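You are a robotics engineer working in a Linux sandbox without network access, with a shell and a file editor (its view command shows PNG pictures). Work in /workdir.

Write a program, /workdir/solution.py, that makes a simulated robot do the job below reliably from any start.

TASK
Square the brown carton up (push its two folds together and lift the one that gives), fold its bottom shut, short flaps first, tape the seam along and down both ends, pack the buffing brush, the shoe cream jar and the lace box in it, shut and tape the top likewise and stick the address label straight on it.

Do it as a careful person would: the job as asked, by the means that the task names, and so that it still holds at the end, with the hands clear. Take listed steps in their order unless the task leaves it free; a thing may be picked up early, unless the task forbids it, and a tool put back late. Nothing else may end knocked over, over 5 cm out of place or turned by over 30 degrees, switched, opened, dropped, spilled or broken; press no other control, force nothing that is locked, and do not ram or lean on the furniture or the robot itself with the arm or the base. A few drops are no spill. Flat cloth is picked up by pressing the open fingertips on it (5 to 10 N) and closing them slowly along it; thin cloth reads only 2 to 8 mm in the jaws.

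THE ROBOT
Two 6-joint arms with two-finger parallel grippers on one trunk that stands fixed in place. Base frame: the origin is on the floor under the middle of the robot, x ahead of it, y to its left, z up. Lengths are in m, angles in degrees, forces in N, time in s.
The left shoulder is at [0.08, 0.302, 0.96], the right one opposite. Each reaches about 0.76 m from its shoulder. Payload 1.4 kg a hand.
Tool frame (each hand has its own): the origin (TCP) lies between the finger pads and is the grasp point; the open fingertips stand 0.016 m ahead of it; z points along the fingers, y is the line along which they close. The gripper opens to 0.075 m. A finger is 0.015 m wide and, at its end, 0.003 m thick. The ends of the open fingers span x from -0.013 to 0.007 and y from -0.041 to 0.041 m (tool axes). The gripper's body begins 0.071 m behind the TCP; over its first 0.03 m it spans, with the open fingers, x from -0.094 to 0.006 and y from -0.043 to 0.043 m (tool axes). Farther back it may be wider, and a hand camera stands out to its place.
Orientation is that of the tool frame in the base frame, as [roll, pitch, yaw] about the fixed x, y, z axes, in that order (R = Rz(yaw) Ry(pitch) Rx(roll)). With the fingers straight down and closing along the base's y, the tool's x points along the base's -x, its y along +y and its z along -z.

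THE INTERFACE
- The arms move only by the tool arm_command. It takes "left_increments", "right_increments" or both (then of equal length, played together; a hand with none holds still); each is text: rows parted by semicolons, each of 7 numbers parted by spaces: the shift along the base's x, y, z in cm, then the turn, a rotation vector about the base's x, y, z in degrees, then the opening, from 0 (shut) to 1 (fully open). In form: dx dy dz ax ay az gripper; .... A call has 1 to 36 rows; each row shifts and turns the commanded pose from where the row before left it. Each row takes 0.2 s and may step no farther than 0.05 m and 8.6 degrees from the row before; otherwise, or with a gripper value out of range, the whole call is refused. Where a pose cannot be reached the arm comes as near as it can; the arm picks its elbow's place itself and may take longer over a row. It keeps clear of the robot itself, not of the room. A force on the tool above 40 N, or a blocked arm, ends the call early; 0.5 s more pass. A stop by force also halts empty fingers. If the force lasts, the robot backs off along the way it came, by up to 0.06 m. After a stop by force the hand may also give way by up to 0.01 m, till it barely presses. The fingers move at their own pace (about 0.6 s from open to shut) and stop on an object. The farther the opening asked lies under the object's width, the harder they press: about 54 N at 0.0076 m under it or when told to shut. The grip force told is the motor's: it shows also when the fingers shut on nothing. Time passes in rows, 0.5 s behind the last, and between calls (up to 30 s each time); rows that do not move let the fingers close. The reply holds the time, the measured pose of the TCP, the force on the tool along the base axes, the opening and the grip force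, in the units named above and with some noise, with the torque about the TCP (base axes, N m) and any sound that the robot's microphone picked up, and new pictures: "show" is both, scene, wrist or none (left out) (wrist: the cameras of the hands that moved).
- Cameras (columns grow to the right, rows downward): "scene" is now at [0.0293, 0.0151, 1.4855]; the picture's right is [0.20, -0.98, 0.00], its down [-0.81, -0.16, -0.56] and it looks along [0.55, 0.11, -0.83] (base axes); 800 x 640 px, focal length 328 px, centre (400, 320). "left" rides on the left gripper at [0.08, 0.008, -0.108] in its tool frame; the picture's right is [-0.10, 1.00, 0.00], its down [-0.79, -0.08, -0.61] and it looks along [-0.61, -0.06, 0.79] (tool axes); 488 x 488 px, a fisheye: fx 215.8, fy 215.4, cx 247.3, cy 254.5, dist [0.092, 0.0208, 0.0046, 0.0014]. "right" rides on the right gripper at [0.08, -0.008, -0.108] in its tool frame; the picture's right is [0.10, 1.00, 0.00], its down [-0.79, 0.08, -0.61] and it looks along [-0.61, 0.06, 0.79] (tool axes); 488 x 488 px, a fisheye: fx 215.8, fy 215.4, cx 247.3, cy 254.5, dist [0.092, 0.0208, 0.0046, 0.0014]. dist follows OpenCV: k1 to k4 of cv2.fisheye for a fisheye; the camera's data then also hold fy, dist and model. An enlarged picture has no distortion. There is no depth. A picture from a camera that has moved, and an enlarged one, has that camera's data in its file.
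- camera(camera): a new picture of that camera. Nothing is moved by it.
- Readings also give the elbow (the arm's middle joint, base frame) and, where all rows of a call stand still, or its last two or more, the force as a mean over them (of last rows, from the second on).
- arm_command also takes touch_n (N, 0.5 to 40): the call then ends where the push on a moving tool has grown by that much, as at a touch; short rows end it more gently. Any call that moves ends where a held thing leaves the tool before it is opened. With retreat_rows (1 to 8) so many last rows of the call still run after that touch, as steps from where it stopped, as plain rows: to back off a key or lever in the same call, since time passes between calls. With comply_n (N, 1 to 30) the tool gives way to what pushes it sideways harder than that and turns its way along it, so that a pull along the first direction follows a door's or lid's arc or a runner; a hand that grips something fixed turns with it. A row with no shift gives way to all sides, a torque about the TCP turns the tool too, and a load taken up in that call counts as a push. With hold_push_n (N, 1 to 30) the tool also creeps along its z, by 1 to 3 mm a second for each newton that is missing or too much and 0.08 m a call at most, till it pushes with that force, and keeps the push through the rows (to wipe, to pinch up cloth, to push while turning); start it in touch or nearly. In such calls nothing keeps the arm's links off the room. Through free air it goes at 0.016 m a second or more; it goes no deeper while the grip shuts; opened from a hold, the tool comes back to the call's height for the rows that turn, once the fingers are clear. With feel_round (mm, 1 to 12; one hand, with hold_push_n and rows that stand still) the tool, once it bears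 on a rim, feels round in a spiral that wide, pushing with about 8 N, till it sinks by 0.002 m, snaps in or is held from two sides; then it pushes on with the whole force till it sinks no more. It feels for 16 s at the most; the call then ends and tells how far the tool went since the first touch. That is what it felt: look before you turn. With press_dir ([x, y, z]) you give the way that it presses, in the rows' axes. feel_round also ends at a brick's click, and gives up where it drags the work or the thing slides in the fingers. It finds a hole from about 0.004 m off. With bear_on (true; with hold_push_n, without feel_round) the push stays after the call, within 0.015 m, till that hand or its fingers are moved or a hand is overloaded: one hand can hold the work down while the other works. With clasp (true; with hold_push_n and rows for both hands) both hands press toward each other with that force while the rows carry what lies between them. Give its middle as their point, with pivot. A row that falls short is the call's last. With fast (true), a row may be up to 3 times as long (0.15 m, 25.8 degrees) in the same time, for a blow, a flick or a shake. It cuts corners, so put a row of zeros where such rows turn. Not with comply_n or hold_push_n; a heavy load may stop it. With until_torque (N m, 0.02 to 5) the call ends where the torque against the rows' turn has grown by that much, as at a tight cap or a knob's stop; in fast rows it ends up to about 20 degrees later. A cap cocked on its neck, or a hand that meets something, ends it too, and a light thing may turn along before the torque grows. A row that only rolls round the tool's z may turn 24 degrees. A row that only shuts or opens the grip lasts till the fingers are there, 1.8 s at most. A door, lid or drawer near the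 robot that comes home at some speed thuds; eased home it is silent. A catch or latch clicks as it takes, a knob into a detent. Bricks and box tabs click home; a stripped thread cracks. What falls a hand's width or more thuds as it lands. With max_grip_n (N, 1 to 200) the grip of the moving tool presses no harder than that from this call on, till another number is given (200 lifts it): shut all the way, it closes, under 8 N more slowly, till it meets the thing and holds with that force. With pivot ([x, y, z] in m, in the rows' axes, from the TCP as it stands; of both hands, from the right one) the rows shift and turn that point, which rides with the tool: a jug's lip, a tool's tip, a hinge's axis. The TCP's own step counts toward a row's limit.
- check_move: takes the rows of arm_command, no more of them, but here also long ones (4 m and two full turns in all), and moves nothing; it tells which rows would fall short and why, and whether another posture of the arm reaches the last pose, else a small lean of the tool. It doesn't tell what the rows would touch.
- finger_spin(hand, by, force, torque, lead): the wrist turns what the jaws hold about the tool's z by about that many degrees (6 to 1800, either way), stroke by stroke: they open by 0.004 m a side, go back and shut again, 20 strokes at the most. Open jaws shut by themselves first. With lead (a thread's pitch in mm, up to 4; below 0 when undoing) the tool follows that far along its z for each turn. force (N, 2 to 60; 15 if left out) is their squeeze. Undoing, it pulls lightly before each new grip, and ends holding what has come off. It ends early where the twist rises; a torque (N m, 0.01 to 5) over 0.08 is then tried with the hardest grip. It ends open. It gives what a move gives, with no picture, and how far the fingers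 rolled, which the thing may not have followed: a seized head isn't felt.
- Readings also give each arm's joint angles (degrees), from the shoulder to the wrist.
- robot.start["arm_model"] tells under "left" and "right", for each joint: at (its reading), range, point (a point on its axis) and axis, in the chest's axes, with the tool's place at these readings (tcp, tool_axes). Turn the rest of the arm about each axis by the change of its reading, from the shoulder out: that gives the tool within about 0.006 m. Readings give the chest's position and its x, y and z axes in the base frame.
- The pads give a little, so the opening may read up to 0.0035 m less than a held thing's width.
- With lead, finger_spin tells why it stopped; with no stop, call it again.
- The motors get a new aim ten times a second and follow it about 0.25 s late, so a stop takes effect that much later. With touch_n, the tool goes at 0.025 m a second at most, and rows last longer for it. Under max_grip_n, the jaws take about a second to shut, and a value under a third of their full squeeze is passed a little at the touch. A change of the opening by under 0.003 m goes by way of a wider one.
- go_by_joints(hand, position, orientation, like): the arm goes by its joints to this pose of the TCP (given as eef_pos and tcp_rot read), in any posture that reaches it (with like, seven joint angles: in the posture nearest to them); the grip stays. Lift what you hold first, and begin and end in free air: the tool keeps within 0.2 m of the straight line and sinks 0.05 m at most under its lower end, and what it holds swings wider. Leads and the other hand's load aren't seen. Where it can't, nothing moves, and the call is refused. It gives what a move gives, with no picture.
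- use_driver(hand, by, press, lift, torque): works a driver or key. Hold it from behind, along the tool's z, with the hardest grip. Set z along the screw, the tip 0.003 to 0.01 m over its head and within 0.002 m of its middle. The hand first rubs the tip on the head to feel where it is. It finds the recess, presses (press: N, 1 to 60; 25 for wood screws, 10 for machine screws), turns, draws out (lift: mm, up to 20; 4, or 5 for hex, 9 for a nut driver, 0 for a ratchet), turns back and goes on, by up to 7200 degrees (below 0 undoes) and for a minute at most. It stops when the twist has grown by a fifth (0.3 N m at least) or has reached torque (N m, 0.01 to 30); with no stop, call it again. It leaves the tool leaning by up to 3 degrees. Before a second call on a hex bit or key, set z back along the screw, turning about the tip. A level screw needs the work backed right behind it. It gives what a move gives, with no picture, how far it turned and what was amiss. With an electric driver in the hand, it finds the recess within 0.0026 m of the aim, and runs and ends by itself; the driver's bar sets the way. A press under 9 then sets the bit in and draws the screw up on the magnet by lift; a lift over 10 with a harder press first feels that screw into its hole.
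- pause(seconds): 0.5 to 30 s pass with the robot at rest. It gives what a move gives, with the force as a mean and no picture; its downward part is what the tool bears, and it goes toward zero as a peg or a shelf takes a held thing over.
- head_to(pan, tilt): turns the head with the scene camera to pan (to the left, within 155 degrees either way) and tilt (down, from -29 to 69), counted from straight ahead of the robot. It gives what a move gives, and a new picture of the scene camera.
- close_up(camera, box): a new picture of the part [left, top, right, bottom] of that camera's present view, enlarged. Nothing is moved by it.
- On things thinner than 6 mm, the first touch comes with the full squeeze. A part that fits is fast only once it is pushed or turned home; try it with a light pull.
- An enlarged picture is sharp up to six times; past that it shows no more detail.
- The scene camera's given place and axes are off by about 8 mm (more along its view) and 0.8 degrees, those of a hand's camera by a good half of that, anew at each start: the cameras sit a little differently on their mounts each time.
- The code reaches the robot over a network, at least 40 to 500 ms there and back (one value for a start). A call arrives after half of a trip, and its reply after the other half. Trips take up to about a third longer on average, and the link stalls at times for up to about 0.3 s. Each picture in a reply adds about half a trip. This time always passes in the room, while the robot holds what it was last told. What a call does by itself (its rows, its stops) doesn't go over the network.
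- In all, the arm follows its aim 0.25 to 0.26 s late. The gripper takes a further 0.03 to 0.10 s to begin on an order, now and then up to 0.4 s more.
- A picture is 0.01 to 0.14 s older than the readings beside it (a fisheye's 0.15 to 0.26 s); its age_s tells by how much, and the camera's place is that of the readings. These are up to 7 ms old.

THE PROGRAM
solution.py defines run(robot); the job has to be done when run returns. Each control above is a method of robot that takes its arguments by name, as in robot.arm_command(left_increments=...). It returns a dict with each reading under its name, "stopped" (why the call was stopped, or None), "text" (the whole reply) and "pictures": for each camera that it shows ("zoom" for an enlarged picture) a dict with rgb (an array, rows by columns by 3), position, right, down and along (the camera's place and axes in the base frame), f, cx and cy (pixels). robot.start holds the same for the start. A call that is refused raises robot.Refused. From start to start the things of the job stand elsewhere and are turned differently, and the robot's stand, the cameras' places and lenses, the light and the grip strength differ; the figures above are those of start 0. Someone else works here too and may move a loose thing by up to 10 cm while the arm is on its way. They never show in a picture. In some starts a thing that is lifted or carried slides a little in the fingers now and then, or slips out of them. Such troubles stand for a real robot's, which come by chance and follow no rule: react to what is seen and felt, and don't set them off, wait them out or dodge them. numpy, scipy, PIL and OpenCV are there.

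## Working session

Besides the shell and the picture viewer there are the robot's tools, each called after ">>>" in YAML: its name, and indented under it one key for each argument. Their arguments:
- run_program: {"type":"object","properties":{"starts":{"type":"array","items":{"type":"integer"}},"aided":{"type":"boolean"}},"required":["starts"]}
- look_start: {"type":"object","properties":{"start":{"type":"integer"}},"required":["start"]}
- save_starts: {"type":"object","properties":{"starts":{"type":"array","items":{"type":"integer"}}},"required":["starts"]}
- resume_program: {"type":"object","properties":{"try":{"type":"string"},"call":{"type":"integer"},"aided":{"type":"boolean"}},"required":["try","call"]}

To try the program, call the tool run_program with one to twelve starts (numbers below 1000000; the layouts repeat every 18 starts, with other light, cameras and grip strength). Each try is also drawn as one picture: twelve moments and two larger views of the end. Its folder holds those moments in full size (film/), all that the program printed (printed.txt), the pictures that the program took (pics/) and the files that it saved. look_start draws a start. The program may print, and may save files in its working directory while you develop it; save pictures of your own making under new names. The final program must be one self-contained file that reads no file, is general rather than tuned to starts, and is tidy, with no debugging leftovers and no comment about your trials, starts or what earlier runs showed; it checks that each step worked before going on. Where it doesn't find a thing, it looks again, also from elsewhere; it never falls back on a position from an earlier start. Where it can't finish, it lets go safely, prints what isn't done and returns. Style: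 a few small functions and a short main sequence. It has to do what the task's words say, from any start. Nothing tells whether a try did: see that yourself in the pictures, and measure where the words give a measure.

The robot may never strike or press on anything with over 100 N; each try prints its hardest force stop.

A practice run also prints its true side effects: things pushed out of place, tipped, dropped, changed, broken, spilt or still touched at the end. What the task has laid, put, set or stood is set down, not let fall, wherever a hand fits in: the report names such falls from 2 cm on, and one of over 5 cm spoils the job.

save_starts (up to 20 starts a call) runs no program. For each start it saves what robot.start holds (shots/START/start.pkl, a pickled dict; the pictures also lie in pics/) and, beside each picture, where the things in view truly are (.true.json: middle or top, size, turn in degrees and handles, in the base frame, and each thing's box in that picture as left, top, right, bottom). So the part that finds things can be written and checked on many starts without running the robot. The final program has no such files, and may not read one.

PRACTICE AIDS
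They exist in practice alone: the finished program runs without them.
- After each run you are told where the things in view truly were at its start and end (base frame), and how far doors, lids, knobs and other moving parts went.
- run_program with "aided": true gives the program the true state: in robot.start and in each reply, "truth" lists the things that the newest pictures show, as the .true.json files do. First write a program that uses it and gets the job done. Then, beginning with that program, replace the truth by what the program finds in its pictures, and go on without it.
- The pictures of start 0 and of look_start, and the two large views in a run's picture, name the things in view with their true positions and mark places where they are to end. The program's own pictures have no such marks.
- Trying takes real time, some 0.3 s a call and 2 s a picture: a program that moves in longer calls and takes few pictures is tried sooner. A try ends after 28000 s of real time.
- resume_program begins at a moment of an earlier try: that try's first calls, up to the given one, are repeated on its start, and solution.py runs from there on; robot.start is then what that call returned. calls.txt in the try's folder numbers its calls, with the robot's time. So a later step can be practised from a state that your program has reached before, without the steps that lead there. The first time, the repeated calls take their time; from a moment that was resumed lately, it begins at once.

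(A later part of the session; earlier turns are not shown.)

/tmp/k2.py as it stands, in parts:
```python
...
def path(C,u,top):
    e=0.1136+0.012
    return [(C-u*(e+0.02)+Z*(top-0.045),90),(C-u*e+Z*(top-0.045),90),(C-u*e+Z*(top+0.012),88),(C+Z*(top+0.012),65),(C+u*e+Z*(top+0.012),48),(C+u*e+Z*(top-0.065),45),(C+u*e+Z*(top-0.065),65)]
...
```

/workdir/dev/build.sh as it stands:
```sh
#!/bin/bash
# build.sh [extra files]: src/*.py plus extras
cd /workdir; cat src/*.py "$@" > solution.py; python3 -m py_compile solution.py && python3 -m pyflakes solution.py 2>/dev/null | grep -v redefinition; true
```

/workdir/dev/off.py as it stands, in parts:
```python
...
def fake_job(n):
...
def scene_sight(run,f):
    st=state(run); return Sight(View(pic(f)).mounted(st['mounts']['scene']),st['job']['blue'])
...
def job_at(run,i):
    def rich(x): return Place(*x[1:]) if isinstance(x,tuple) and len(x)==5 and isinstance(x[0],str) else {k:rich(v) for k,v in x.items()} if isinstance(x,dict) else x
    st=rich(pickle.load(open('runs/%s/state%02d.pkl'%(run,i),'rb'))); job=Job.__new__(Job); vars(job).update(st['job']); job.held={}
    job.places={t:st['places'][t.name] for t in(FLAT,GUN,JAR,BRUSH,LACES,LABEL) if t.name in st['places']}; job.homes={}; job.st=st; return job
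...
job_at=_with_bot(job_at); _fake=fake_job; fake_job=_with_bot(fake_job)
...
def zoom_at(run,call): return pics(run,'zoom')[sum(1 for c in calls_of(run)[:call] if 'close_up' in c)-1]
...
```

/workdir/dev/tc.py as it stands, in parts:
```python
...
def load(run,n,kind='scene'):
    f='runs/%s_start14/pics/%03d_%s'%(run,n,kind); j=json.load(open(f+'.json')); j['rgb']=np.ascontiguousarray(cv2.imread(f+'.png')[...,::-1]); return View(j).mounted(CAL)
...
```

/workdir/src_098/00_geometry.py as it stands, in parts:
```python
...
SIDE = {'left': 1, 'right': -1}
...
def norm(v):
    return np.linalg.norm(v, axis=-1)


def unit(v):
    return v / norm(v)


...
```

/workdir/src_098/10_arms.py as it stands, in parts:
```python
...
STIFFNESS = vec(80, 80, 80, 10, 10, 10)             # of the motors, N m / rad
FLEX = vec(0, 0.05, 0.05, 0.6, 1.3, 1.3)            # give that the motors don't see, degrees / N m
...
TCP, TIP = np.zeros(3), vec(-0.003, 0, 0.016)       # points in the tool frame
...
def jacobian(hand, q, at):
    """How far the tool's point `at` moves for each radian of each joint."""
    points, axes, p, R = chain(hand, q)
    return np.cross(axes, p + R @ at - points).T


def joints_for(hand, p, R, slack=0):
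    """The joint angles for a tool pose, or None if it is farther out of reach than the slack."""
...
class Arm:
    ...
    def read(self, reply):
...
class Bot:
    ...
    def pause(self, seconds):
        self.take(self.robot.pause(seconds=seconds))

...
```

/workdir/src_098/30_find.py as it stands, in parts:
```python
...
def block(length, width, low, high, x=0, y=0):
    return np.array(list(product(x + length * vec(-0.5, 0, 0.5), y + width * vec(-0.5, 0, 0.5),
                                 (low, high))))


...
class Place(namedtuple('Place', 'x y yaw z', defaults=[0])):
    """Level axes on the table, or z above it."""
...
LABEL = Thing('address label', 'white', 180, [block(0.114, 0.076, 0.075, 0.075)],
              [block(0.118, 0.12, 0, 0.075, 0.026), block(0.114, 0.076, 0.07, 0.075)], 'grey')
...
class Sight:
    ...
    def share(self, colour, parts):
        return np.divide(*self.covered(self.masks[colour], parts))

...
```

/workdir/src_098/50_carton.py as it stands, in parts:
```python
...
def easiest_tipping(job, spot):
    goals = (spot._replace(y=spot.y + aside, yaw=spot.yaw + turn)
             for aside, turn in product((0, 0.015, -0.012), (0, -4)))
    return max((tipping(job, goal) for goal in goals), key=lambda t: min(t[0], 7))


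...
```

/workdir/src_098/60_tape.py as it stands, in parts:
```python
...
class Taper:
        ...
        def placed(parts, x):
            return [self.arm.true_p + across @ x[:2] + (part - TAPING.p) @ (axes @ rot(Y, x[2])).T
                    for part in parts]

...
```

```bash
cd /workdir; for d in runs/09[345]_*; do L=$d/log.txt; [ -f $L ] || continue; echo -n "${d#runs/} "; awk '/== 6 /{f=1} /== 7 /{f=0} f' $L | grep -E "peek turned|  carton" | sed -E 's/.*(peek turned|  carton)//; s/0\.[0-9]+ 0\.[0-9]+ spill 0\.[0-9]+//' | cut -c1-95 | tr '\n' '|'; echo; done | cut -c1-250
```

```text
093_start11  (354 -1 6) [0.]  true (353 -5 6) z742 tilt 0 Kw:89 lw:91 rw:91| (354 -1 6) [0.]  true (353 -5 6) z742 tilt 0 Kw:89 lw:91 rw:91| (353 -13 6) [2.]  true (351 -6 7) z742 tilt 0 Kw:92 lw:88 rw:88| (353 -13 6) [2.]  true (351 -6 7) z742 tilt 
093_start12  (361 -24 4) [-1.]  true (360 -30 3) z742 tilt 0 Kw:89 lw:91 rw:91| true (359 -55 -1) z886 tilt 88 Kw:93 lw:87 rw:87 | (359 -56 -2) [ 0. -2.  0.  2.]  true (356 -56 -1) z866 tilt 90 Kw:93 lw:87 rw:87|
093_start14  (404 -52 7) [-0.]  true (403 -61 7) z742 tilt 0 Kw:89 lw:91 rw:91| (404 -52 7) [-0.]  true (403 -61 7) z742 tilt 0 Kw:89 lw:91 rw:91| (400 -57 -2) [2.]  true (398 -63 -3) z742 tilt 0 Kw:89 lw:91 rw:91| true (394 -47 -1) z881 tilt 91 Kw:9
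093_start15  (404 -28 1) [4.]  true (410 -29 1) z742 tilt 0 Kw:89 lw:91 rw:91| true (395 -46 -3) z894 tilt 89 Kw:92 lw:88 rw:88 | (438 -43 -2) [-20.]  true (393 -46 -2) z866 tilt 90 Kw:92 lw:88 rw:88| (389 -44 -2) [ 0. -2. -1.  1.]  true (393 -46 -2)
093_start16  (387 -13 2) [-1.]  true (393 -17 2) z742 tilt 0 Kw:89 lw:91 rw:91| true (370 -42 -1) z894 tilt 88 Kw:92 lw:88 rw:88 | (363 -45 -3) [ 0. -0.  0.  1.]  true (366 -43 -2) z866 tilt 90 Kw:92 lw:88 rw:88|
093_start17  (390 -16 2) [4.]  true (392 -17 1) z742 tilt 0 Kw:89 lw:91 rw:91| true (364 -45 -2) z889 tilt 89 Kw:92 lw:88 rw:88 | (362 -44 -2) [-0.  0.  0.  2.]  true (361 -46 -2) z866 tilt 90 Kw:92 lw:88 rw:88|
093_start2  (375 -14 2) [2.]  true (371 -14 2) z742 tilt 0 Kw:89 lw:91 rw:91| true (357 -43 -3) z888 tilt 89 Kw:91 lw:89 rw:89 | (360 -45 -3) [ 0. -1.  0.  0.]  true (355 -44 -3) z866 tilt 90 lw:89 rw:89|
093_start3  (394 -17 1) [-1.]  true (400 -26 0) z742 tilt 0 Kw:89 lw:91 rw:91| true (396 -50 -2) z891 tilt 89 Kw:91 lw:89 rw:89 | (438 -44 -2) [-22.]  true (394 -50 -2) z866 tilt 90 Kw:91 lw:89 rw:89| (390 -46 -2) [ 0. -1. -0.  1.]  true (394 -50 -2)
093_start4  (375 -15 1) [2.]  true (375 -20 0) z742 tilt 0 Kw:89 lw:91 rw:91| true (359 -48 -3) z890 tilt 89 Kw:90 lw:90 rw:90 | (360 -45 -3) [0. 1. 1. 0.]  true (357 -49 -4) z866 tilt 90 lw:90 rw:90|
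093_start5  (415 -206 -5) [4.]  true (417 -210 -4) z742 tilt 0 Kw:86 lw:94 rw:94| (415 -206 -5) [4.]  true (417 -210 -4) z742 tilt 0 Kw:86 lw:94 rw:94| (437 -80 -2) [4.]  true (439 -82 -2) z742 tilt 0 Kw:88 lw:92 rw:92| (437 -80 -2) [4.] 0.96 0.013 s
093_start8  (401 -15 2) [2.]  true (405 -14 3) z742 tilt 0 Kw:89 lw:91 rw:91| true (399 -44 -2) z888 tilt 89 Kw:90 lw:90 rw:90 | (445 -45 -2) [-20.]  true (399 -45 -3) z866 tilt 90 Kw:91 lw:89 rw:89| (397 -45 -3) [ 0. -2. -1.  1.]  true (399 -45 -3) 
093_start9  (367 11 1) [-1.]  true (372 9 1) z742 tilt 0 Kw:89 lw:91 rw:91| true (369 -42 -2) z889 tilt 89 Kw:91 lw:89 rw:89 | (363 -45 -2) [ 0. -1.  0.  1.]  true (367 -42 -2) z866 tilt 90 Kw:91 lw:89 rw:89|
094_start18  (390 -13 1) [4.]  true (392 -15 1) z742 tilt 0 Kw:89 lw:91 rw:91| true (395 -35 -4) z891 tilt 89 Kw:89 lw:91 rw:91 | (395 -30 -4) [ 0. -0.  1.  0.] 0.96 0.014 spill -0.00 true (395 -34 -3) z866 tilt 90 Kw:90 lw:|
094_start19  (372 7 6) [1.]  true (378 6 5) z742 tilt 0 Kw:89 lw:91 rw:91| true (368 -55 -2) z884 tilt 88 Kw:92 lw:88 rw:88 | (364 -57 -2) [ 0.  0. -0.  1.]  true (367 -56 -2) z866 tilt 90 Kw:92 lw:88 rw:88|
094_start20  (375 -2 2) [2.]  true (376 -3 2) z742 tilt 0 Kw:89 lw:91 rw:91| true (363 -45 -2) z888 tilt 88 Kw:91 lw:89 rw:89 | (363 -45 -2) [ 0. -0.  0.  1.]  true (362 -45 -2) z866 tilt 90 lw:88 rw:88|
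094_start21  (388 -19 1) [-2.]  true (395 -26 1) z742 tilt 0 Kw:89 lw:91 rw:91| true (394 -47 -2) z891 tilt 89 Kw:89 lw:91 rw:91 | (388 -46 -3) [ 0. -2. -0.  1.] 0.96 0.015 spill -0.00 true (393 -47 -3) z866 tilt 90 Kw:91 lw:|
094_start23 
094_start24  (410 -29 1) [2.]  true (407 -30 1) z742 tilt 0 Kw:89 lw:91 rw:91| true (401 -44 -2) z887 tilt 89 Kw:90 lw:90 rw:90 | (406 -45 -2) [ 0. -2. -0.  0.]  true (400 -45 -3) z866 tilt 90 lw:89 rw:89|
094_start25  (377 -3 2) [2.]  true (376 -6 2) z742 tilt 0 Kw:89 lw:91 rw:91| true (362 -44 0) z890 tilt 88 Kw:92 lw:88 rw:88 | (361 -45 -3) [ 0. -2. -1.  2.]  true (358 -44 -1) z866 tilt 90 Kw:93 lw:87 rw:87|
094_start28  (357 -17 4) [3.]  true (367 -17 5) z742 tilt 0 Kw:89 lw:91 rw:91| (356 -17 4) [3.]  true (367 -17 5) z742 tilt 0 Kw:89 lw:91 rw:91| (358 -45 -4) [-6.]  true (370 -37 -3) z742 tilt 0 Kw:97 lw:83 rw:83| true (365 -16 7) z892 tilt 87 Kw:102
094_start29  (351 -13 2) [2.]  true (353 -10 2) z742 tilt 0 Kw:89 lw:91 rw:91| true (366 -41 -2) z893 tilt 88 Kw:90 lw:90 rw:90 | (362 -45 -4) [ 0. -2. -1.  0.]  true (362 -41 -3) z866 tilt 90 lw:89 rw:89|
094_start31  (355 -43 6) [2.]  true (363 -48 6) z742 tilt 0 Kw:89 lw:91 rw:91| (356 -43 6) [2.]  true (363 -48 6) z742 tilt 0 Kw:89 lw:91 rw:91| (361 -45 -3) [2.]  true (369 -46 -3) z742 tilt 0 Kw:90 lw:90 rw:90| true (370 -46 -1) z890 tilt 89 Kw:91 
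094_start32  (408 -60 7) [-0.]  true (411 -68 7) z742 tilt 0 Kw:89 lw:91 rw:91| (408 -60 7) [-0.]  true (411 -68 7) z742 tilt 0 Kw:89 lw:91 rw:91| (393 -45 -4) [-6.]  true (396 -46 -4) z742 tilt 0 Kw:95 lw:85 rw:85| true (401 -61 -6) z891 tilt 89 Kw:
094_start35  (377 -21 0) [3.]  Kw:89 lw:91 rw:91| true (360 -50 2) z895 tilt 90 Kw:94 lw:86 rw:86 | (358 -44 0) [ 0.  0. -1.  2.]  true (358 -52 0) z866 tilt 90 Kw:95 lw:85 rw:85|
095_start100  (356 -13 3) [3.]  true (361 -11 3) z742 tilt 0 Kw:89 lw:91 rw:91| true (366 -44 -2) z892 tilt 88 Kw:90 lw:90 rw:90 | (360 -45 -3) [ 0. -1. -0.  2.]  true (363 -44 -3) z866 tilt 90 Kw:91 lw:89 rw:89|
095_start101  (351 -11 1) [5.]  true (353 -7 1) z742 tilt 0 Kw:89 lw:91 rw:91| true (364 -45 -3) z887 tilt 89 Kw:90 lw:90 rw:90 | (362 -46 -3) [ 0. -1. -1.  2.]  true (363 -46 -3) z866 tilt 90 Kw:90 lw:90 rw:90|
095_start102  (377 -14 2) [-0.]  true (384 -15 1) z742 tilt 0 Kw:89 lw:91 rw:91| true (368 -40 0) z892 tilt 90 Kw:92 lw:88 rw:88 | (360 -45 -1) [ 0. -2. -0.  2.]  true (366 -40 -1) z866 tilt 90 Kw:94 lw:86 rw:86|
095_start103  (348 -43 -1) [4.]  true (356 -44 -1) z742 tilt 0 Kw:89 lw:91 rw:91| true (369 -47 -1) z890 tilt 89 Kw:91 lw:89 rw:89 | (361 -45 -4) [ 0. -4. -0.  1.]  true (368 -46 -2) z866 tilt 90 Kw:91 lw:89 rw:89|
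095_start104  (391 -7 6) [0.]  true (396 -14 6) z742 tilt 0 Kw:89 lw:91 rw:91| (391 -7 6) [0.]  true (396 -14 6) z742 tilt 0 Kw:89 lw:91 rw:91| (390 -45 -3) [-6.]  true (394 -40 -3) z742 tilt 0 Kw:97 lw:83 rw:83| true (399 -60 -7) z891 tilt 89 Kw:90 
095_start105  (408 -33 0) [-0.]  true (413 -40 0) z742 tilt 0 Kw:89 lw:91 rw:91| true (396 -50 -4) z892 tilt 88 Kw:89 lw:91 rw:91 | (391 -45 -4) [ 0. -1. -1.  1.]  true (395 -49 -4) z866 tilt 90 Kw:90 lw:90 rw:90|
095_start106  (381 16 5) [-1.]  true (378 10 5) z742 tilt 0 Kw:89 lw:91 rw:91| true (362 -45 -2) z888 tilt 89 Kw:91 lw:89 rw:89 | (366 -46 -3) [ 0.  0. -1.  2.]  true (360 -47 -3) z866 tilt 90 Kw:92 lw:88 rw:88|
095_start107  (385 30 5) [0.]  true (389 26 4) z742 tilt 0 Kw:89 lw:91 rw:91| true (367 -46 -3) z891 tilt 88 Kw:91 lw:89 rw:89 | (364 -46 -2) [0. 1. 0. 2.]  true (365 -47 -3) z866 tilt 90 Kw:91 lw:89 rw:89|
095_start108  (398 32 5) [-5.] 0.95 0.015 spill -0.00 true (400 30 4) z742 tilt 0 Kw:92 lw:88 rw:88| true (400 -45 -2) z891 tilt 89 Kw:90 lw:90 rw:90 | (400 -45 -3) [ 0. -1. -0.  1.]  true (399 -45 -2) z866 tilt 90 Kw:91 lw:89 rw:89|
095_start109  (369 -25 4) [4.]  true (372 -28 4) z742 tilt 0 Kw:89 lw:91 rw:91| true (368 -61 -3) z892 tilt 88 Kw:91 lw:89 rw:89 | (364 -57 -3) [ 0. -1.  0.  0.]  true (365 -60 -2) z866 tilt 90 Kw:92 lw:88 rw:88|
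095_start110  (377 -17 2) [-0.]  true (378 -29 1) z742 tilt 0 Kw:89 lw:91 rw:91| true (365 -51 -2) z887 tilt 89 Kw:92 lw:88 rw:88 | (362 -45 -2) [ 0. -2. -0.  1.]  true (362 -51 -2) z866 tilt 90 Kw:92 lw:88 rw:88|
095_start23  (444 -45 3) [1.] 0.96 0.012 spill -0.00 true (444 -44 3) z742 tilt 0 Kw:89 lw:91 rw:91| true (444 -56 -3) z888 tilt 89 Kw:90 lw:90 rw:90 | (446 -58 -3) [ 0. -2.  1. -1.]  true (444 -55 -3) z866 tilt 90 Kw:90 lw:90 rw:90|
```

```bash
cd /workdir; for d in runs/09[345]_*; do L=$d/log.txt; [ -f $L ] || continue; echo -n "${d#runs/} "; awk '/== 14 /{f=1} /== 16 /{f=0} f' $L | grep -E "peek turned" | sed -E 's/.*peek turned true//; s/K:.*//; s/Kb.*//' | cut -c1-40 | tr '\n' '|'; awk '/== 15 /{f=1} /== 16 /{f=0} f' $L | grep -E "  carton" | tail -1 | sed -E 's/.*  carton//' | cut -c1-16 | tr '\n' ' '; python3 - <<E
import pickle,glob
f=sorted(glob.glob('$d/state*.pkl'))
if f:
    j=pickle.load(open(f[-1],'rb'))['job']; print('front %.3f'%j['front'])
else: print()
E
done | cut -c1-200
```

```text
093_start11  (366 -53 -1) z907 tilt 171 | (375 -59 -5) z807 tilt 92 | (372 -64 -6) [  front 0.200
093_start12  (356 -48 -2) z911 tilt 178 | (359 -46 -5) z806 tilt 86 Kw:91 fb:90 l| (364 -47 -4) [1 front 0.200
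093_start14  (402 -62 -3) z909 tilt 172 | (369 -49 -9) z802 tilt 91 | (371 -46 -9) [  front 0.296
093_start15  (398 -49 -4) z917 tilt 177 | (370 -43 -5) z820 tilt 92 | (364 -46 -5) [  front 0.288
093_start16  (378 -41 -2) z907 tilt 164 | (376 -44 -4) z809 tilt 92 | (371 -46 -6) [0 front 0.244
093_start17  (376 -51 -4) z914 tilt 164 | (370 -47 -4) z804 tilt 91 | (364 -47 -6) [1 front 0.244
093_start2  (364 -44 -3) z904 tilt 166 | (363 -46 -2) z806 tilt 91 | (365 -48 -5) [  front 0.248
093_start3  (395 -52 -4) z919 tilt 177 | (414 -50 -2) z789 tilt 70 | (344 -51 -1) z779 tilt 3 | (360 -45 -2) [  front 0.288
093_start4  (363 -42 -1) z914 tilt 174 | (371 -50 -2) z811 tilt 92 | (368 -49 -6) [1 front 0.196
093_start5  (449 -39 -1) z920 tilt 174 | (414 -44 -2) z810 tilt 91 | (408 -49 -6) [  front 0.340
093_start8  (400 -43 -2) z916 tilt 178 | (375 -46 -3) z805 tilt 91 | (370 -49 -6) [  front 0.292
093_start9  (377 -42 -3) z907 tilt 166 | (373 -45 -3) z806 tilt 92 | (370 -48 -5) [0 front 0.244
094_start18  (396 -46 -2) z919 tilt 179 | (356 -47 -3) z798 tilt 80 | (360 -45 -5) [  front 0.292
094_start19  (380 -44 -3) z904 tilt 163 | (377 -57 -5) z804 tilt 92 | (370 -61 -6) [  front 0.240
094_start20  (364 -45 -3) z919 tilt 177 | (368 -47 -2) z806 tilt 91 | (369 -46 -4) [0 front 0.244
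094_start21  (415 -48 -3) z866 tilt 90 | (399 -43 -2) z906 tilt 172 | (370 -43 -3) z809 tilt 89 | (362 -45 -4) [  front 0.288
094_start23 front 0.344
094_start24  (398 -38 -1) z919 tilt 176 | (362 -43 -2) z813 tilt 90 | (370 -49 -5) [  front 0.300
094_start25  (385 -46 -3) z902 tilt 155 | (372 -50 -2) z809 tilt 91 | (371 -48 -4) [0 front 0.200
094_start28 front 0.188
094_start29  (362 -45 1) z917 tilt 174 | (368 -55 0) z812 tilt 91 | (367 -60 -4) [  front 0.196
094_start31  (373 -40 0) z921 tilt 176 | (379 -48 -2) z809 tilt 92 | (364 -47 -4) [2 front 0.192
094_start32  (402 -54 -1) z926 tilt 176 | (381 -51 -6) z811 tilt 92 | (370 -49 -9) [0 front 0.292
094_start35  (370 -55 -3) z903 tilt 162 | (423 -56 -5) z792 tilt 74 | (363 -43 -3) [0 front 0.248
095_start100 front 0.192
095_start101  (364 -55 -1) z916 tilt 176 | (366 -58 -1) z817 tilt 89 | (362 -57 -2) [0 front 0.196
095_start102  (365 -39 -1) z914 tilt 177 | (373 -47 -2) z806 tilt 90 | (366 -47 -4) [1 front 0.192
095_start103  (372 -42 -1) z921 tilt 177 | (379 -48 -3) z810 tilt 91 | (362 -48 -6) [  front 0.188
095_start104  (397 -60 -2) z920 tilt 178 | (373 -52 -5) z807 tilt 91 | (370 -46 -8) [0 front 0.292
095_start105  (402 -51 -4) z911 tilt 171 | (375 -45 -5) z817 tilt 91 | (370 -48 -5) [1 front 0.288
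095_start106  (356 -42 -1) z918 tilt 177 | (425 -50 -6) z793 tilt 76 | (364 -45 -4) [0 front 0.248
095_start107  (365 -46 -3) z918 tilt 178 | (369 -45 -3) z823 tilt 91 | (364 -45 -2) [1 front 0.244
095_start108  (400 -43 -2) z922 tilt 178 | (368 -43 -2) z818 tilt 91 | (364 -45 -4) [  front 0.296
095_start109  (370 -49 -2) z914 tilt 175 | (368 -50 -7) z792 tilt 83 | (366 -49 -6) [  front 0.244
095_start110  (359 -48 -1) z920 tilt 177 | (371 -56 -1) z812 tilt 91 | (366 -49 -5) [  front 0.244
095_start23  (451 -40 -2) z915 tilt 175 | (465 -44 -4) z788 tilt 69 | (392 -45 -4) [  front 0.344
```

```bash
cd /workdir; cat > dev/t_tip.py <<'E'
exec(open('/workdir/dev/off.py').read())
out={7:[],15:[],16:[]}
for d in sorted(glob.glob('runs/09[345]_*')):
    run=d[5:]
    for i in out:
        if not os.path.exists(d+'/state%02d.pkl'%i): continue
        job=job_at(run,i); 
        try: S=scene_sight(run,zoom_at(run,job.st['calls']))
        except Exception as e: continue
        goal=job.packing_spot if i==16 else job.turning_spot
        r=[]
        for dx in (0,-0.03,0.03):
            top=[goal._replace(x=goal.x+dx).placed(block(0.18,0.16,0.17,0.17))]
            r.append(S.share('lit',top)/S.share('carton',top))
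        out[i].append(r)
for i in out: print(i,np.sort(np.array(out[i]),0).T.round(2))
out=[]
for d in sorted(glob.glob('runs/09[345]_*')):
    run=d[5:]
    if not os.path.exists(d+'/state14.pkl'): continue
    job=job_at(run,14); S=scene_sight(run,zoom_at(run,job.st['calls'])); goal=job.turning_spot
    out.append([S.share('lit',top)/S.share('carton',top) for dx in (0,-0.03,0.03) for top in [[goal._replace(x=goal.x+dx).placed(block(0.18,0.16,0.17,0.17))]]])
print(np.sort(out,0).T.round(2))
E
python3 dev/t_tip.py; cat dev/dryall.sh; cat dev/res.sh
```

```text
7 [[0.01 0.01 0.01 0.01 0.01 0.01 0.01 0.01 0.01 0.01 0.01 0.01 0.01 0.01 0.01 0.01 0.01 0.01 0.01 0.01 0.01 0.01 0.01 0.01 0.01 0.01 0.01 0.01 0.01 0.01 0.01 0.01 0.01 0.01 0.01]
 [0.   0.01 0.01 0.01 0.01 0.01 0.01 0.01 0.01 0.01 0.01 0.01 0.01 0.01 0.01 0.01 0.01 0.01 0.01 0.01 0.01 0.01 0.01 0.01 0.01 0.01 0.01 0.01 0.01 0.01 0.01 0.01 0.01 0.01 0.01]
 [0.01 0.01 0.01 0.01 0.01 0.01 0.01 0.01 0.01 0.01 0.01 0.01 0.01 0.01 0.01 0.01 0.01 0.01 0.01 0.01 0.01 0.01 0.01 0.01 0.01 0.01 0.01 0.01 0.01 0.01 0.01 0.01 0.01 0.01 0.01]]
15 [[1. 1. 1. 1. 1. 1. 1. 1. 1. 1. 1. 1. 1. 1. 1. 1. 1. 1. 1. 1. 1. 1. 1. 1. 1. 1. 1. 1. 1. 1. 1. 1. 1.]
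 [1. 1. 1. 1. 1. 1. 1. 1. 1. 1. 1. 1. 1. 1. 1. 1. 1. 1. 1. 1. 1. 1. 1. 1. 1. 1. 1. 1. 1. 1. 1. 1. 1.]
 [1. 1. 1. 1. 1. 1. 1. 1. 1. 1. 1. 1. 1. 1. 1. 1. 1. 1. 1. 1. 1. 1. 1. 1. 1. 1. 1. 1. 1. 1. 1. 1. 1.]]
16 [[0.01 0.01 0.01 0.01 0.01 0.01 0.01 0.01 0.01 0.01 0.01 0.01 0.01 0.01 0.01 0.02 0.02 0.02 0.02 0.02 0.02 0.02 0.02 0.02 0.03 0.03 0.03 0.03 0.03 0.03 0.04 0.05 0.94]
 [0.   0.   0.   0.01 0.01 0.01 0.01 0.01 0.01 0.01 0.01 0.01 0.01 0.01 0.01 0.01 0.02 0.02 0.02 0.02 0.02 0.02 0.02 0.02 0.02 0.02 0.02 0.02 0.03 0.03 0.03 0.05 0.73]
 [0.   0.   0.   0.   0.   0.   0.   0.   0.   0.   0.   0.   0.01 0.01 0.01 0.01 0.02 0.02 0.02 0.02 0.02 0.02 0.02 0.02 0.02 0.02 0.03 0.03 0.03 0.04 0.04 0.06 1.  ]]
[[0.6  0.6  0.6  0.6  0.6  0.6  0.6  0.6  0.6  0.6  0.61 0.61 0.61 0.61 0.61 0.61 0.61 0.61 0.61 0.61 0.61 0.62 0.62 0.62 0.62 0.62 0.62 0.62 0.62 0.62 0.63 0.63 0.64]
 [0.43 0.43 0.43 0.43 0.43 0.43 0.43 0.44 0.44 0.44 0.44 0.44 0.44 0.44 0.44 0.44 0.45 0.45 0.45 0.45 0.45 0.45 0.46 0.46 0.46 0.46 0.46 0.46 0.46 0.46 0.47 0.47 0.48]
 [0.66 0.66 0.66 0.66 0.66 0.67 0.67 0.67 0.67 0.67 0.67 0.67 0.67 0.67 0.67 0.67 0.67 0.67 0.67 0.67 0.67 0.67 0.68 0.68 0.68 0.68 0.68 0.68 0.68 0.68 0.68 0.68 0.68]]
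cd /workdir; python3 dev/dry.py ${1:-1:99} 0 1 2 3 4 5 6 7 8 > /tmp/d1.txt 2>&1 & python3 dev/dry.py ${1:-1:99} 9 10 11 12 13 14 15 16 17 > /tmp/d2.txt 2>&1; wait
grep -h '^[0-9]' /tmp/d1.txt /tmp/d2.txt | sed 's/flat [0-9]* -[0-9]*//; s/[a-z]*>([-0-9]* [-0-9]* [-0-9]*) //g' | cut -c1-200 | grep 'tip\|slide\|FAIL'; grep -hv '^[0-9]' /tmp/d1.txt /tmp/d2.txt | sort | cut -c1-200
#!/bin/bash
# res.sh "RUN:STEP RUN:STEP" [STOP] [extra]: build a solution that resumes before that step; prints the calls
cd /workdir; python3 - "$@" <<'P'
import sys,pickle,zlib,base64
B=[]
for a in sys.argv[1].split():
    r,i=a.split(':'); b=open('runs/%s/state%02d.pkl'%(r,int(i)),'rb').read(); print(r,'call',pickle.loads(b)['calls']); B.append(base64.b64encode(zlib.compress(b)))
open('/tmp/res.py','w').write('RESUME=%r\nSTOP=%s\n'%(B,sys.argv[2] if len(sys.argv)>2 else None))
P
dev/build.sh dev/hook.py /tmp/res.py $3
```

```bash
cd /workdir; cat > dev/t_buckle.py <<'E'
exec(open('/workdir/dev/off.py').read())
KQ=1/(1/STIFFNESS+np.radians(FLEX))
def Keff(hand,w):
    at=w['at']; q=joints_for(hand,w['p']-w['R']@at,w['R']); f=-w['push']
    J=jacobian(hand,q,at); Gm=np.column_stack([(jacobian(hand,q+0.01*np.eye(6)[i],at).T@f-J.T@f)/np.radians(0.01) for i in range(6)])
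    give=norm(jacobian(hand,q,TCP)@(J.T@w['push']/STIFFNESS))
    return np.linalg.inv(J@np.linalg.inv(np.diag(KQ)-(Gm+Gm.T)/2)@J.T),give
def crit(pose,t):
    for P in np.arange(2,30,0.5):
        (K1,g1),(K2,g2)=[Keff(h,pose(h,t,0.03,0,P)) for h in SIDE]
        a=unit(pose('left',t)['p']-pose('right',t)['p']); lat=np.eye(3)-np.outer(a,a); D=np.c_[np.eye(3),-np.eye(3)]
        H=np.block([[K1,0*K1],[0*K1,K2]])-(P-2)/0.227*D.T@lat@D+1e6*D.T@np.outer(a,a)@D
        if np.linalg.eigvalsh((H+H.T)/2).min()<0: return P,round(g1/P*1e4),round(g2/P*1e4)
    return 30,round(g1/P*1e4),round(g2/P*1e4)
for n,c in ((7,(0.375,-0.01,2)),(8,(0.40,-0.014,2)),(10,(0.358,-0.045,-4)),(5,(0.44,-0.045,3)),(11,(0.353,-0.01,2))):
    job=fake_job(n); job.places={LABEL:job.places[LABEL]}
    for turns in (0,1,2):
        job.turns=turns; job.carton=Place(*c) if turns==0 else job.turning_spot
        e,pose,goal=easiest_tipping(job,job.turning_spot)
        print(n,turns,'ease %.0f'%e,[crit(pose,t) for t in (0,0.25,0.5,0.75,1)])
E
python3 dev/t_buckle.py; awk '/== 6 /{f=1} f' runs/094_start28/log.txt | grep -v "^\[[0-9]* t[0-9]*\]       \. " | cut -c1-220 | head -20; awk '/== 6 /{f=1} /== 7 /{f=0} f' runs/094_start28/log.txt | grep tip_over | cut -c1-200
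```

```text
7 0 ease 8 [(np.float64(16.5), 22, 24), (np.float64(18.5), 22, 22), (np.float64(17.5), 21, 21), (np.float64(17.0), 20, 19), (np.float64(16.5), 19, 17)]
7 1 ease 12 [(np.float64(17.0), 29, 21), (np.float64(18.0), 29, 20), (np.float64(18.0), 28, 19), (np.float64(17.5), 27, 18), (np.float64(17.0), 25, 17)]
7 2 ease 9 [(np.float64(17.0), 28, 21), (np.float64(18.0), 28, 20), (np.float64(18.0), 27, 19), (np.float64(17.5), 26, 18), (np.float64(17.0), 25, 17)]
8 0 ease 8 [(np.float64(16.5), 24, 26), (np.float64(18.5), 24, 24), (np.float64(17.5), 24, 23), (np.float64(16.5), 23, 21), (np.float64(16.5), 22, 19)]
8 1 ease 13 [(np.float64(16.5), 25, 23), (np.float64(18.5), 25, 22), (np.float64(17.5), 24, 21), (np.float64(17.0), 23, 20), (np.float64(16.5), 22, 19)]
8 2 ease 9 [(np.float64(16.5), 30, 23), (np.float64(17.5), 30, 22), (np.float64(17.5), 29, 21), (np.float64(17.0), 28, 20), (np.float64(17.0), 27, 19)]
10 0 ease 6 [(np.float64(17.0), 24, 21), (np.float64(18.5), 23, 20), (np.float64(17.5), 22, 19), (np.float64(17.0), 20, 18), (np.float64(17.0), 19, 17)]
10 1 ease 6 [(np.float64(15.5), 36, 21), (np.float64(16.0), 37, 20), (np.float64(17.0), 35, 19), (np.float64(18.0), 33, 18), (np.float64(18.0), 32, 17)]
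10 2 ease 3 [(np.float64(16.0), 36, 21), (np.float64(16.0), 36, 20), (np.float64(17.0), 35, 19), (np.float64(18.0), 33, 18), (np.float64(18.0), 31, 17)]
5 0 ease 6 [(np.float64(16.0), 28, 30), (np.float64(18.0), 28, 28), (np.float64(17.0), 27, 26), (np.float64(16.5), 26, 24), (np.float64(16.0), 25, 23)]
5 1 ease 11 [(np.float64(16.5), 29, 26), (np.float64(18.0), 28, 25), (np.float64(17.5), 27, 24), (np.float64(16.5), 27, 23), (np.float64(16.0), 26, 22)]
5 2 ease 8 [(np.float64(16.5), 33, 25), (np.float64(17.5), 33, 24), (np.float64(17.5), 32, 23), (np.float64(17.0), 32, 23), (np.float64(16.5), 31, 22)]
11 0 ease 6 [(np.float64(16.5), 21, 23), (np.float64(18.5), 21, 21), (np.float64(17.5), 21, 20), (np.float64(17.0), 20, 19), (np.float64(16.5), 19, 17)]
11 1 ease 6 [(np.float64(15.5), 36, 21), (np.float64(16.0), 37, 20), (np.float64(17.0), 35, 19), (np.float64(18.0), 33, 18), (np.float64(18.0), 32, 17)]
11 2 ease 3 [(np.float64(16.0), 36, 21), (np.float64(16.0), 36, 20), (np.float64(17.0), 35, 19), (np.float64(18.0), 33, 18), (np.float64(18.0), 31, 17)]
[178 t278] == 6 stand it bottom up real 525
[179 t278]   carton (357 -17 4) [3.] 0.95 0.017 spill 0.02 true (367 -17 5) z742 tilt 0 Kw:89 lw:91 rw:91
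[180 t278]   carton (356 -17 4) [3.] 0.95 0.017 spill 0.02 true (367 -17 5) z742 tilt 0 Kw:89 lw:91 rw:91
[187 t296]   carton (358 -45 -4) [-6.] 0.95 0.017 spill 0.03 true (370 -37 -3) z742 tilt 0 Kw:97 lw:83 rw:83
[193 t310]   peek turned true (365 -16 7) z892 tilt 87 Kw:102 lw:78 rw:78 
[199 t318]   carton (356 -20 5) [ 0.  2. -2.  4.] 0.91 0.045 spill 0.08 true (364 -19 5) z866 tilt 90 lw:80 rw:80
[199 t318] == 7 fold the left short flap of the bottom real 592
[200 t318]   carton (356 -20 4) [ 0.  1. -2.  4.] 0.91 0.049 spill 0.04 true (364 -19 5) z866 tilt 90 lw:80 rw:80
[204 t331] == 8 fold the right short flap of the bottom real 612
[205 t331]   carton (350 -10 6) [ 1. -2.  2. 60.] 0.92 0.035 spill 0.03 true (360 -8 6) z866 tilt 90 Kw:93 lb:52 lw:87 rw:87
[209 t340] == 9 fold the left short flap of the bottom real 626
[210 t340]   carton (350 -12 4) [ 1. -5. 60. 60.] 0.93 0.024 spill 0.01 true (361 -10 5) z866 tilt 90 Kw:92 lb:52 lw:88 rb:48 rw:88
[218 t377] == 10 fold the right short flap of the bottom real 696
[219 t377]   carton (355 -9 7) [ 0. -2. 60. 85.] 0.93 0.017 spill 0.01 true (364 -9 8) z866 tilt 90 Kw:92 lb:89 lw:88 rb:48 rw:88
[227 t415] == 11 fold the long flaps of the bottom real 762
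[228 t415]   carton (353 -10 7) [ 0. -3. 85. 85.] 0.94 0.021 spill 0.02 true (363 -10 7) z866 tilt 90 Kw:93 lb:89 lw:87 rb:94 rw:87
[239 t432]   carton (452 -113 45) [20.  1. 85. 85.] 0.72 0.009 spill 0.03 true (458 -109 42) z866 tilt 90 Kw:92 fb:17 lb:89 lw:88 rb:91 rw:88
[239 t432] == 12 tape the bottom real 795
[240 t432]   carton (451 -113 45) [21.  2. 85. 85.] 0.72 0.009 spill 0.03 true (458 -109 42) z866 tilt 90 Kw:92 fb:17 lb:89 lw:88 rb:91 rw:88
[251 t450]   carton (451 -118 48) [90. 18. 85. 85.] 0.80 0.011 spill 0.02 true (458 -113 46) z866 tilt 90 Kb:18 Kw:93 fb:90 lb:90 lw:87 rb:91 rw:87
[188 t301]       . tip_over:1413 l 361 123 845 lag -1 -1 3 g68 | r 340 -212 847 lag -0 1 -0 g68
[189 t302]       . tip_over:1414 l 361 96 806 lag -2 0 1 g68 | r 341 -186 808 lag 1 0 -1 g68
[190 t303]       . tip_over:1415 l 358 97 805 lag 1 -0 2 g68 | r 341 -185 806 lag 1 -1 1 g68
[191 t305]       . tip_over:1416 l 362 76 803 lag -5 -4 4 g68 | r 345 -163 806 lag -1 2 1 g68
[192 t310]       . tip_over:1420 l 348 89 902 lag 7 -2 3 g68 | r 354 -147 900 lag -11 1 5 g68
[194 t312]       . tip_over:1422 l 346 90 871 lag 8 -3 1 g68 | r 352 -145 873 lag -9 -1 -1 g68
[195 t314]       . tip_over:1423 l 357 123 910 lag -1 -1 5 g68 | r 344 -180 910 lag -4 -1 5 g68
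[196 t318]       . tip_over:1424 l 305 351 953 lag -2 -2 4 g68 | r 302 -340 958 lag -6 -1 2 g68
```

```bash
cd /workdir; cat > solution.py <<'E'
def run(robot):
    r=robot.pause(seconds=0.5)
    print(r['text'][:900])
    robot.close_up(camera='scene',box=[270,240,560,470])
    robot.camera(camera='left'); robot.camera(camera='right')
E
```

```text
(no output)
```

>>> resume_program:
  try: "098_start115"
  call: 222
  aided: true

```text
start 115: the program ran to its end; ended at 441 s after 4 calls; force stops 0; side effects: care carton right is still touched; care carton left is still touched; picture: runs/099_start115/film.png
truly, at the start (base frame, m): brown carton middle [0.41, 0.105, 0.742], turned -88.0 degrees; buffing brush middle [0.284, 0.287, 0.757], turned -11.0 degrees; brown carton inside top [0.365, 0.104, 0.818], turned -88.0 degrees; shoe cream jar middle [0.468, -0.39, 0.76], turned 88.0 degrees; lace box middle [0.284, 0.387, 0.752], turned -175.0 degrees; address label middle [0.428, 0.343, 0.815], turned -91.0 degrees; label feeder middle [0.454, 0.342, 0.777], turned -91.0 degrees; brown carton back bottom flap middle [0.326, -0.048, 0.751], turned to 0.0 degrees (shut 90.0, open 0.0); brown carton front bottom flap middle [0.321, 0.102, 0.742], turned to 0.0 degrees (shut 90.0, open 0.0); brown carton back wall middle [0.415, -0.045, 0.751], turned to 178.0 degrees (shut 90.0, open 0.0); brown carton left bottom flap middle [0.323, 0.137, 0.748], turned to 0.0 degrees (shut 90.0, open 0.0); brown carton left wall middle [0.408, 0.14, 0.748], turned to 2.0 degrees (shut 90.0, open 0.0); brown carton back top flap middle [0.503, -0.042, 0.751], turned to 0.0 degrees (shut 90.0, open 0.0); brown carton left top flap middle [0.493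, 0.143, 0.748], turned to 0.0 degrees (shut 90.0, open 0.0); brown carton front top flap middle [0.498, 0.108, 0.742], turned to 0.0 degrees (shut 90.0, open 0.0); red tape gun middle [0.441, -0.264, 0.769], turned 1.0 degrees
truly, at the end (base frame, m): brown carton middle [0.26, -0.049, 0.89], turned -75.0 degrees; brown carton inside top [0.333, -0.028, 0.936], turned -75.0 degrees; shoe cream jar middle [0.382, -0.395, 0.761], turned 88.0 degrees; lace box middle [0.286, 0.375, 0.752], turned -84.0 degrees; address label middle [0.428, 0.343, 0.815], turned -91.0 degrees; brown carton right wall middle [0.365, -0.162, 0.894], turned to 70.6 degrees (shut 90.0, open 0.0); brown carton left wall middle [0.308, 0.054, 0.89], turned to 70.6 degrees (shut 90.0, open 0.0); brown carton right bottom flap middle [0.363, -0.161, 0.979], turned to 0.0 degrees (shut 90.0, open 0.0); brown carton left bottom flap middle [0.306, 0.056, 0.975], turned to 0.0 degrees (shut 90.0, open 0.0); brown carton right top flap middle [0.367, -0.163, 0.809], turned to -0.0 degrees (shut 90.0, open 0.0); brown carton left top flap middle [0.31, 0.052, 0.805], turned to 1.1 degrees (shut 90.0, open 0.0); brown carton back wall middle [0.413, -0.059, 0.894], turned to 109.4 degrees (shut 90.0, open 0.0); brown carton back bottom flap middle [0.411, -0.058, 0.983], turned to 0.0 degrees (shut 90.0, open 0.0); brown carton back top flap middle [0.415, -0.06, 0.805], turned to 0.0 degrees (shut 90.0, open 0.0); brown carton front bottom flap middle [0.258, -0.047, 0.979], turned to 0.1 degrees (shut 90.0, open 0.0); brown carton front top flap middle [0.263, -0.05, 0.801], turned to 1.3 degrees (shut 90.0, open 0.0)
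truly, parts that move: brown carton back bottom flap turns from 90 (shut) to 0 (open) degrees: 0 at the start, 0 to 0 on the way, 0 at the end; brown carton front bottom flap turns from 90 (shut) to 0 (open) degrees: 0 at the start, 0 to 0.1 on the way, 0.1 at the end; brown carton back wall turns from 90 (shut) to 0 (open) degrees: 178 at the start, 45 to 178 on the way, 109.4 at the end; brown carton left bottom flap turns from 90 (shut) to 0 (open) degrees: 0 at the start, 0 to 0 on the way, 0 at the end; brown carton left wall turns from 90 (shut) to 0 (open) degrees: 2 at the start, 2 to 135 on the way, 70.6 at the end; brown carton back top flap turns from 90 (shut) to 0 (open) degrees: 0 at the start, 0 to 0 on the way, 0 at the end; brown carton left top flap turns from 90 (shut) to 0 (open) degrees: 0 at the start, 0 to 1.3 on the way, 1.1 at the end; brown carton front top flap turns from 90 (shut) to 0 (open) degrees: 0 at the start, 0 to 1.3 on the way, 1.3 at the end
t: 439.2
left_eef_pos: [0.358, 0.0648, 0.9092]
left_tcp_rot: [134.1, -36.8, -64.9]
left_ft_force: [-7.6, 8.3, 0.7]
left_mean force: [-6.08, 8.68, 0.59]
left_wrist_torque: [-0.05, -0.05, -0.29]
left_finger_gap: 0.0674
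left_grip_force: 1.7
left_joint angles: [13.9, 39.3, 0.0, 93.7, 74.9, 39.1, 99.5]
left_elbow: [0.2419, 0.2549, 1.1641]
right_eef_pos: [0.3735, -0.1784, 0.913]
right_tcp_rot: [-138.4, -50.8, 52.2]
right_ft_force: [0.1, -5.6, -0.7]
right_mean force: [-0.65, -5.81, -1.12]
right_wrist_torque: [-0.14, -0.06, -0.23]
right_finger_gap: 0.0682
right_grip_force: 1.7
right_joint angles: [-7.8, 34.2, 0.0, 108.1, 68.7, 33.5, 82.6]
right_elbow: [0.2269, -0.3229, 1.1782]
chest position: [-0.0001, 0.0002, 0.9599]
chest axes: [[1.0, 0.0, 0.0], [0.0, 1.0, 0.0], [0.0, 0.0, 1.0]]
head pan, tilt: [0.1, 57.1]
```

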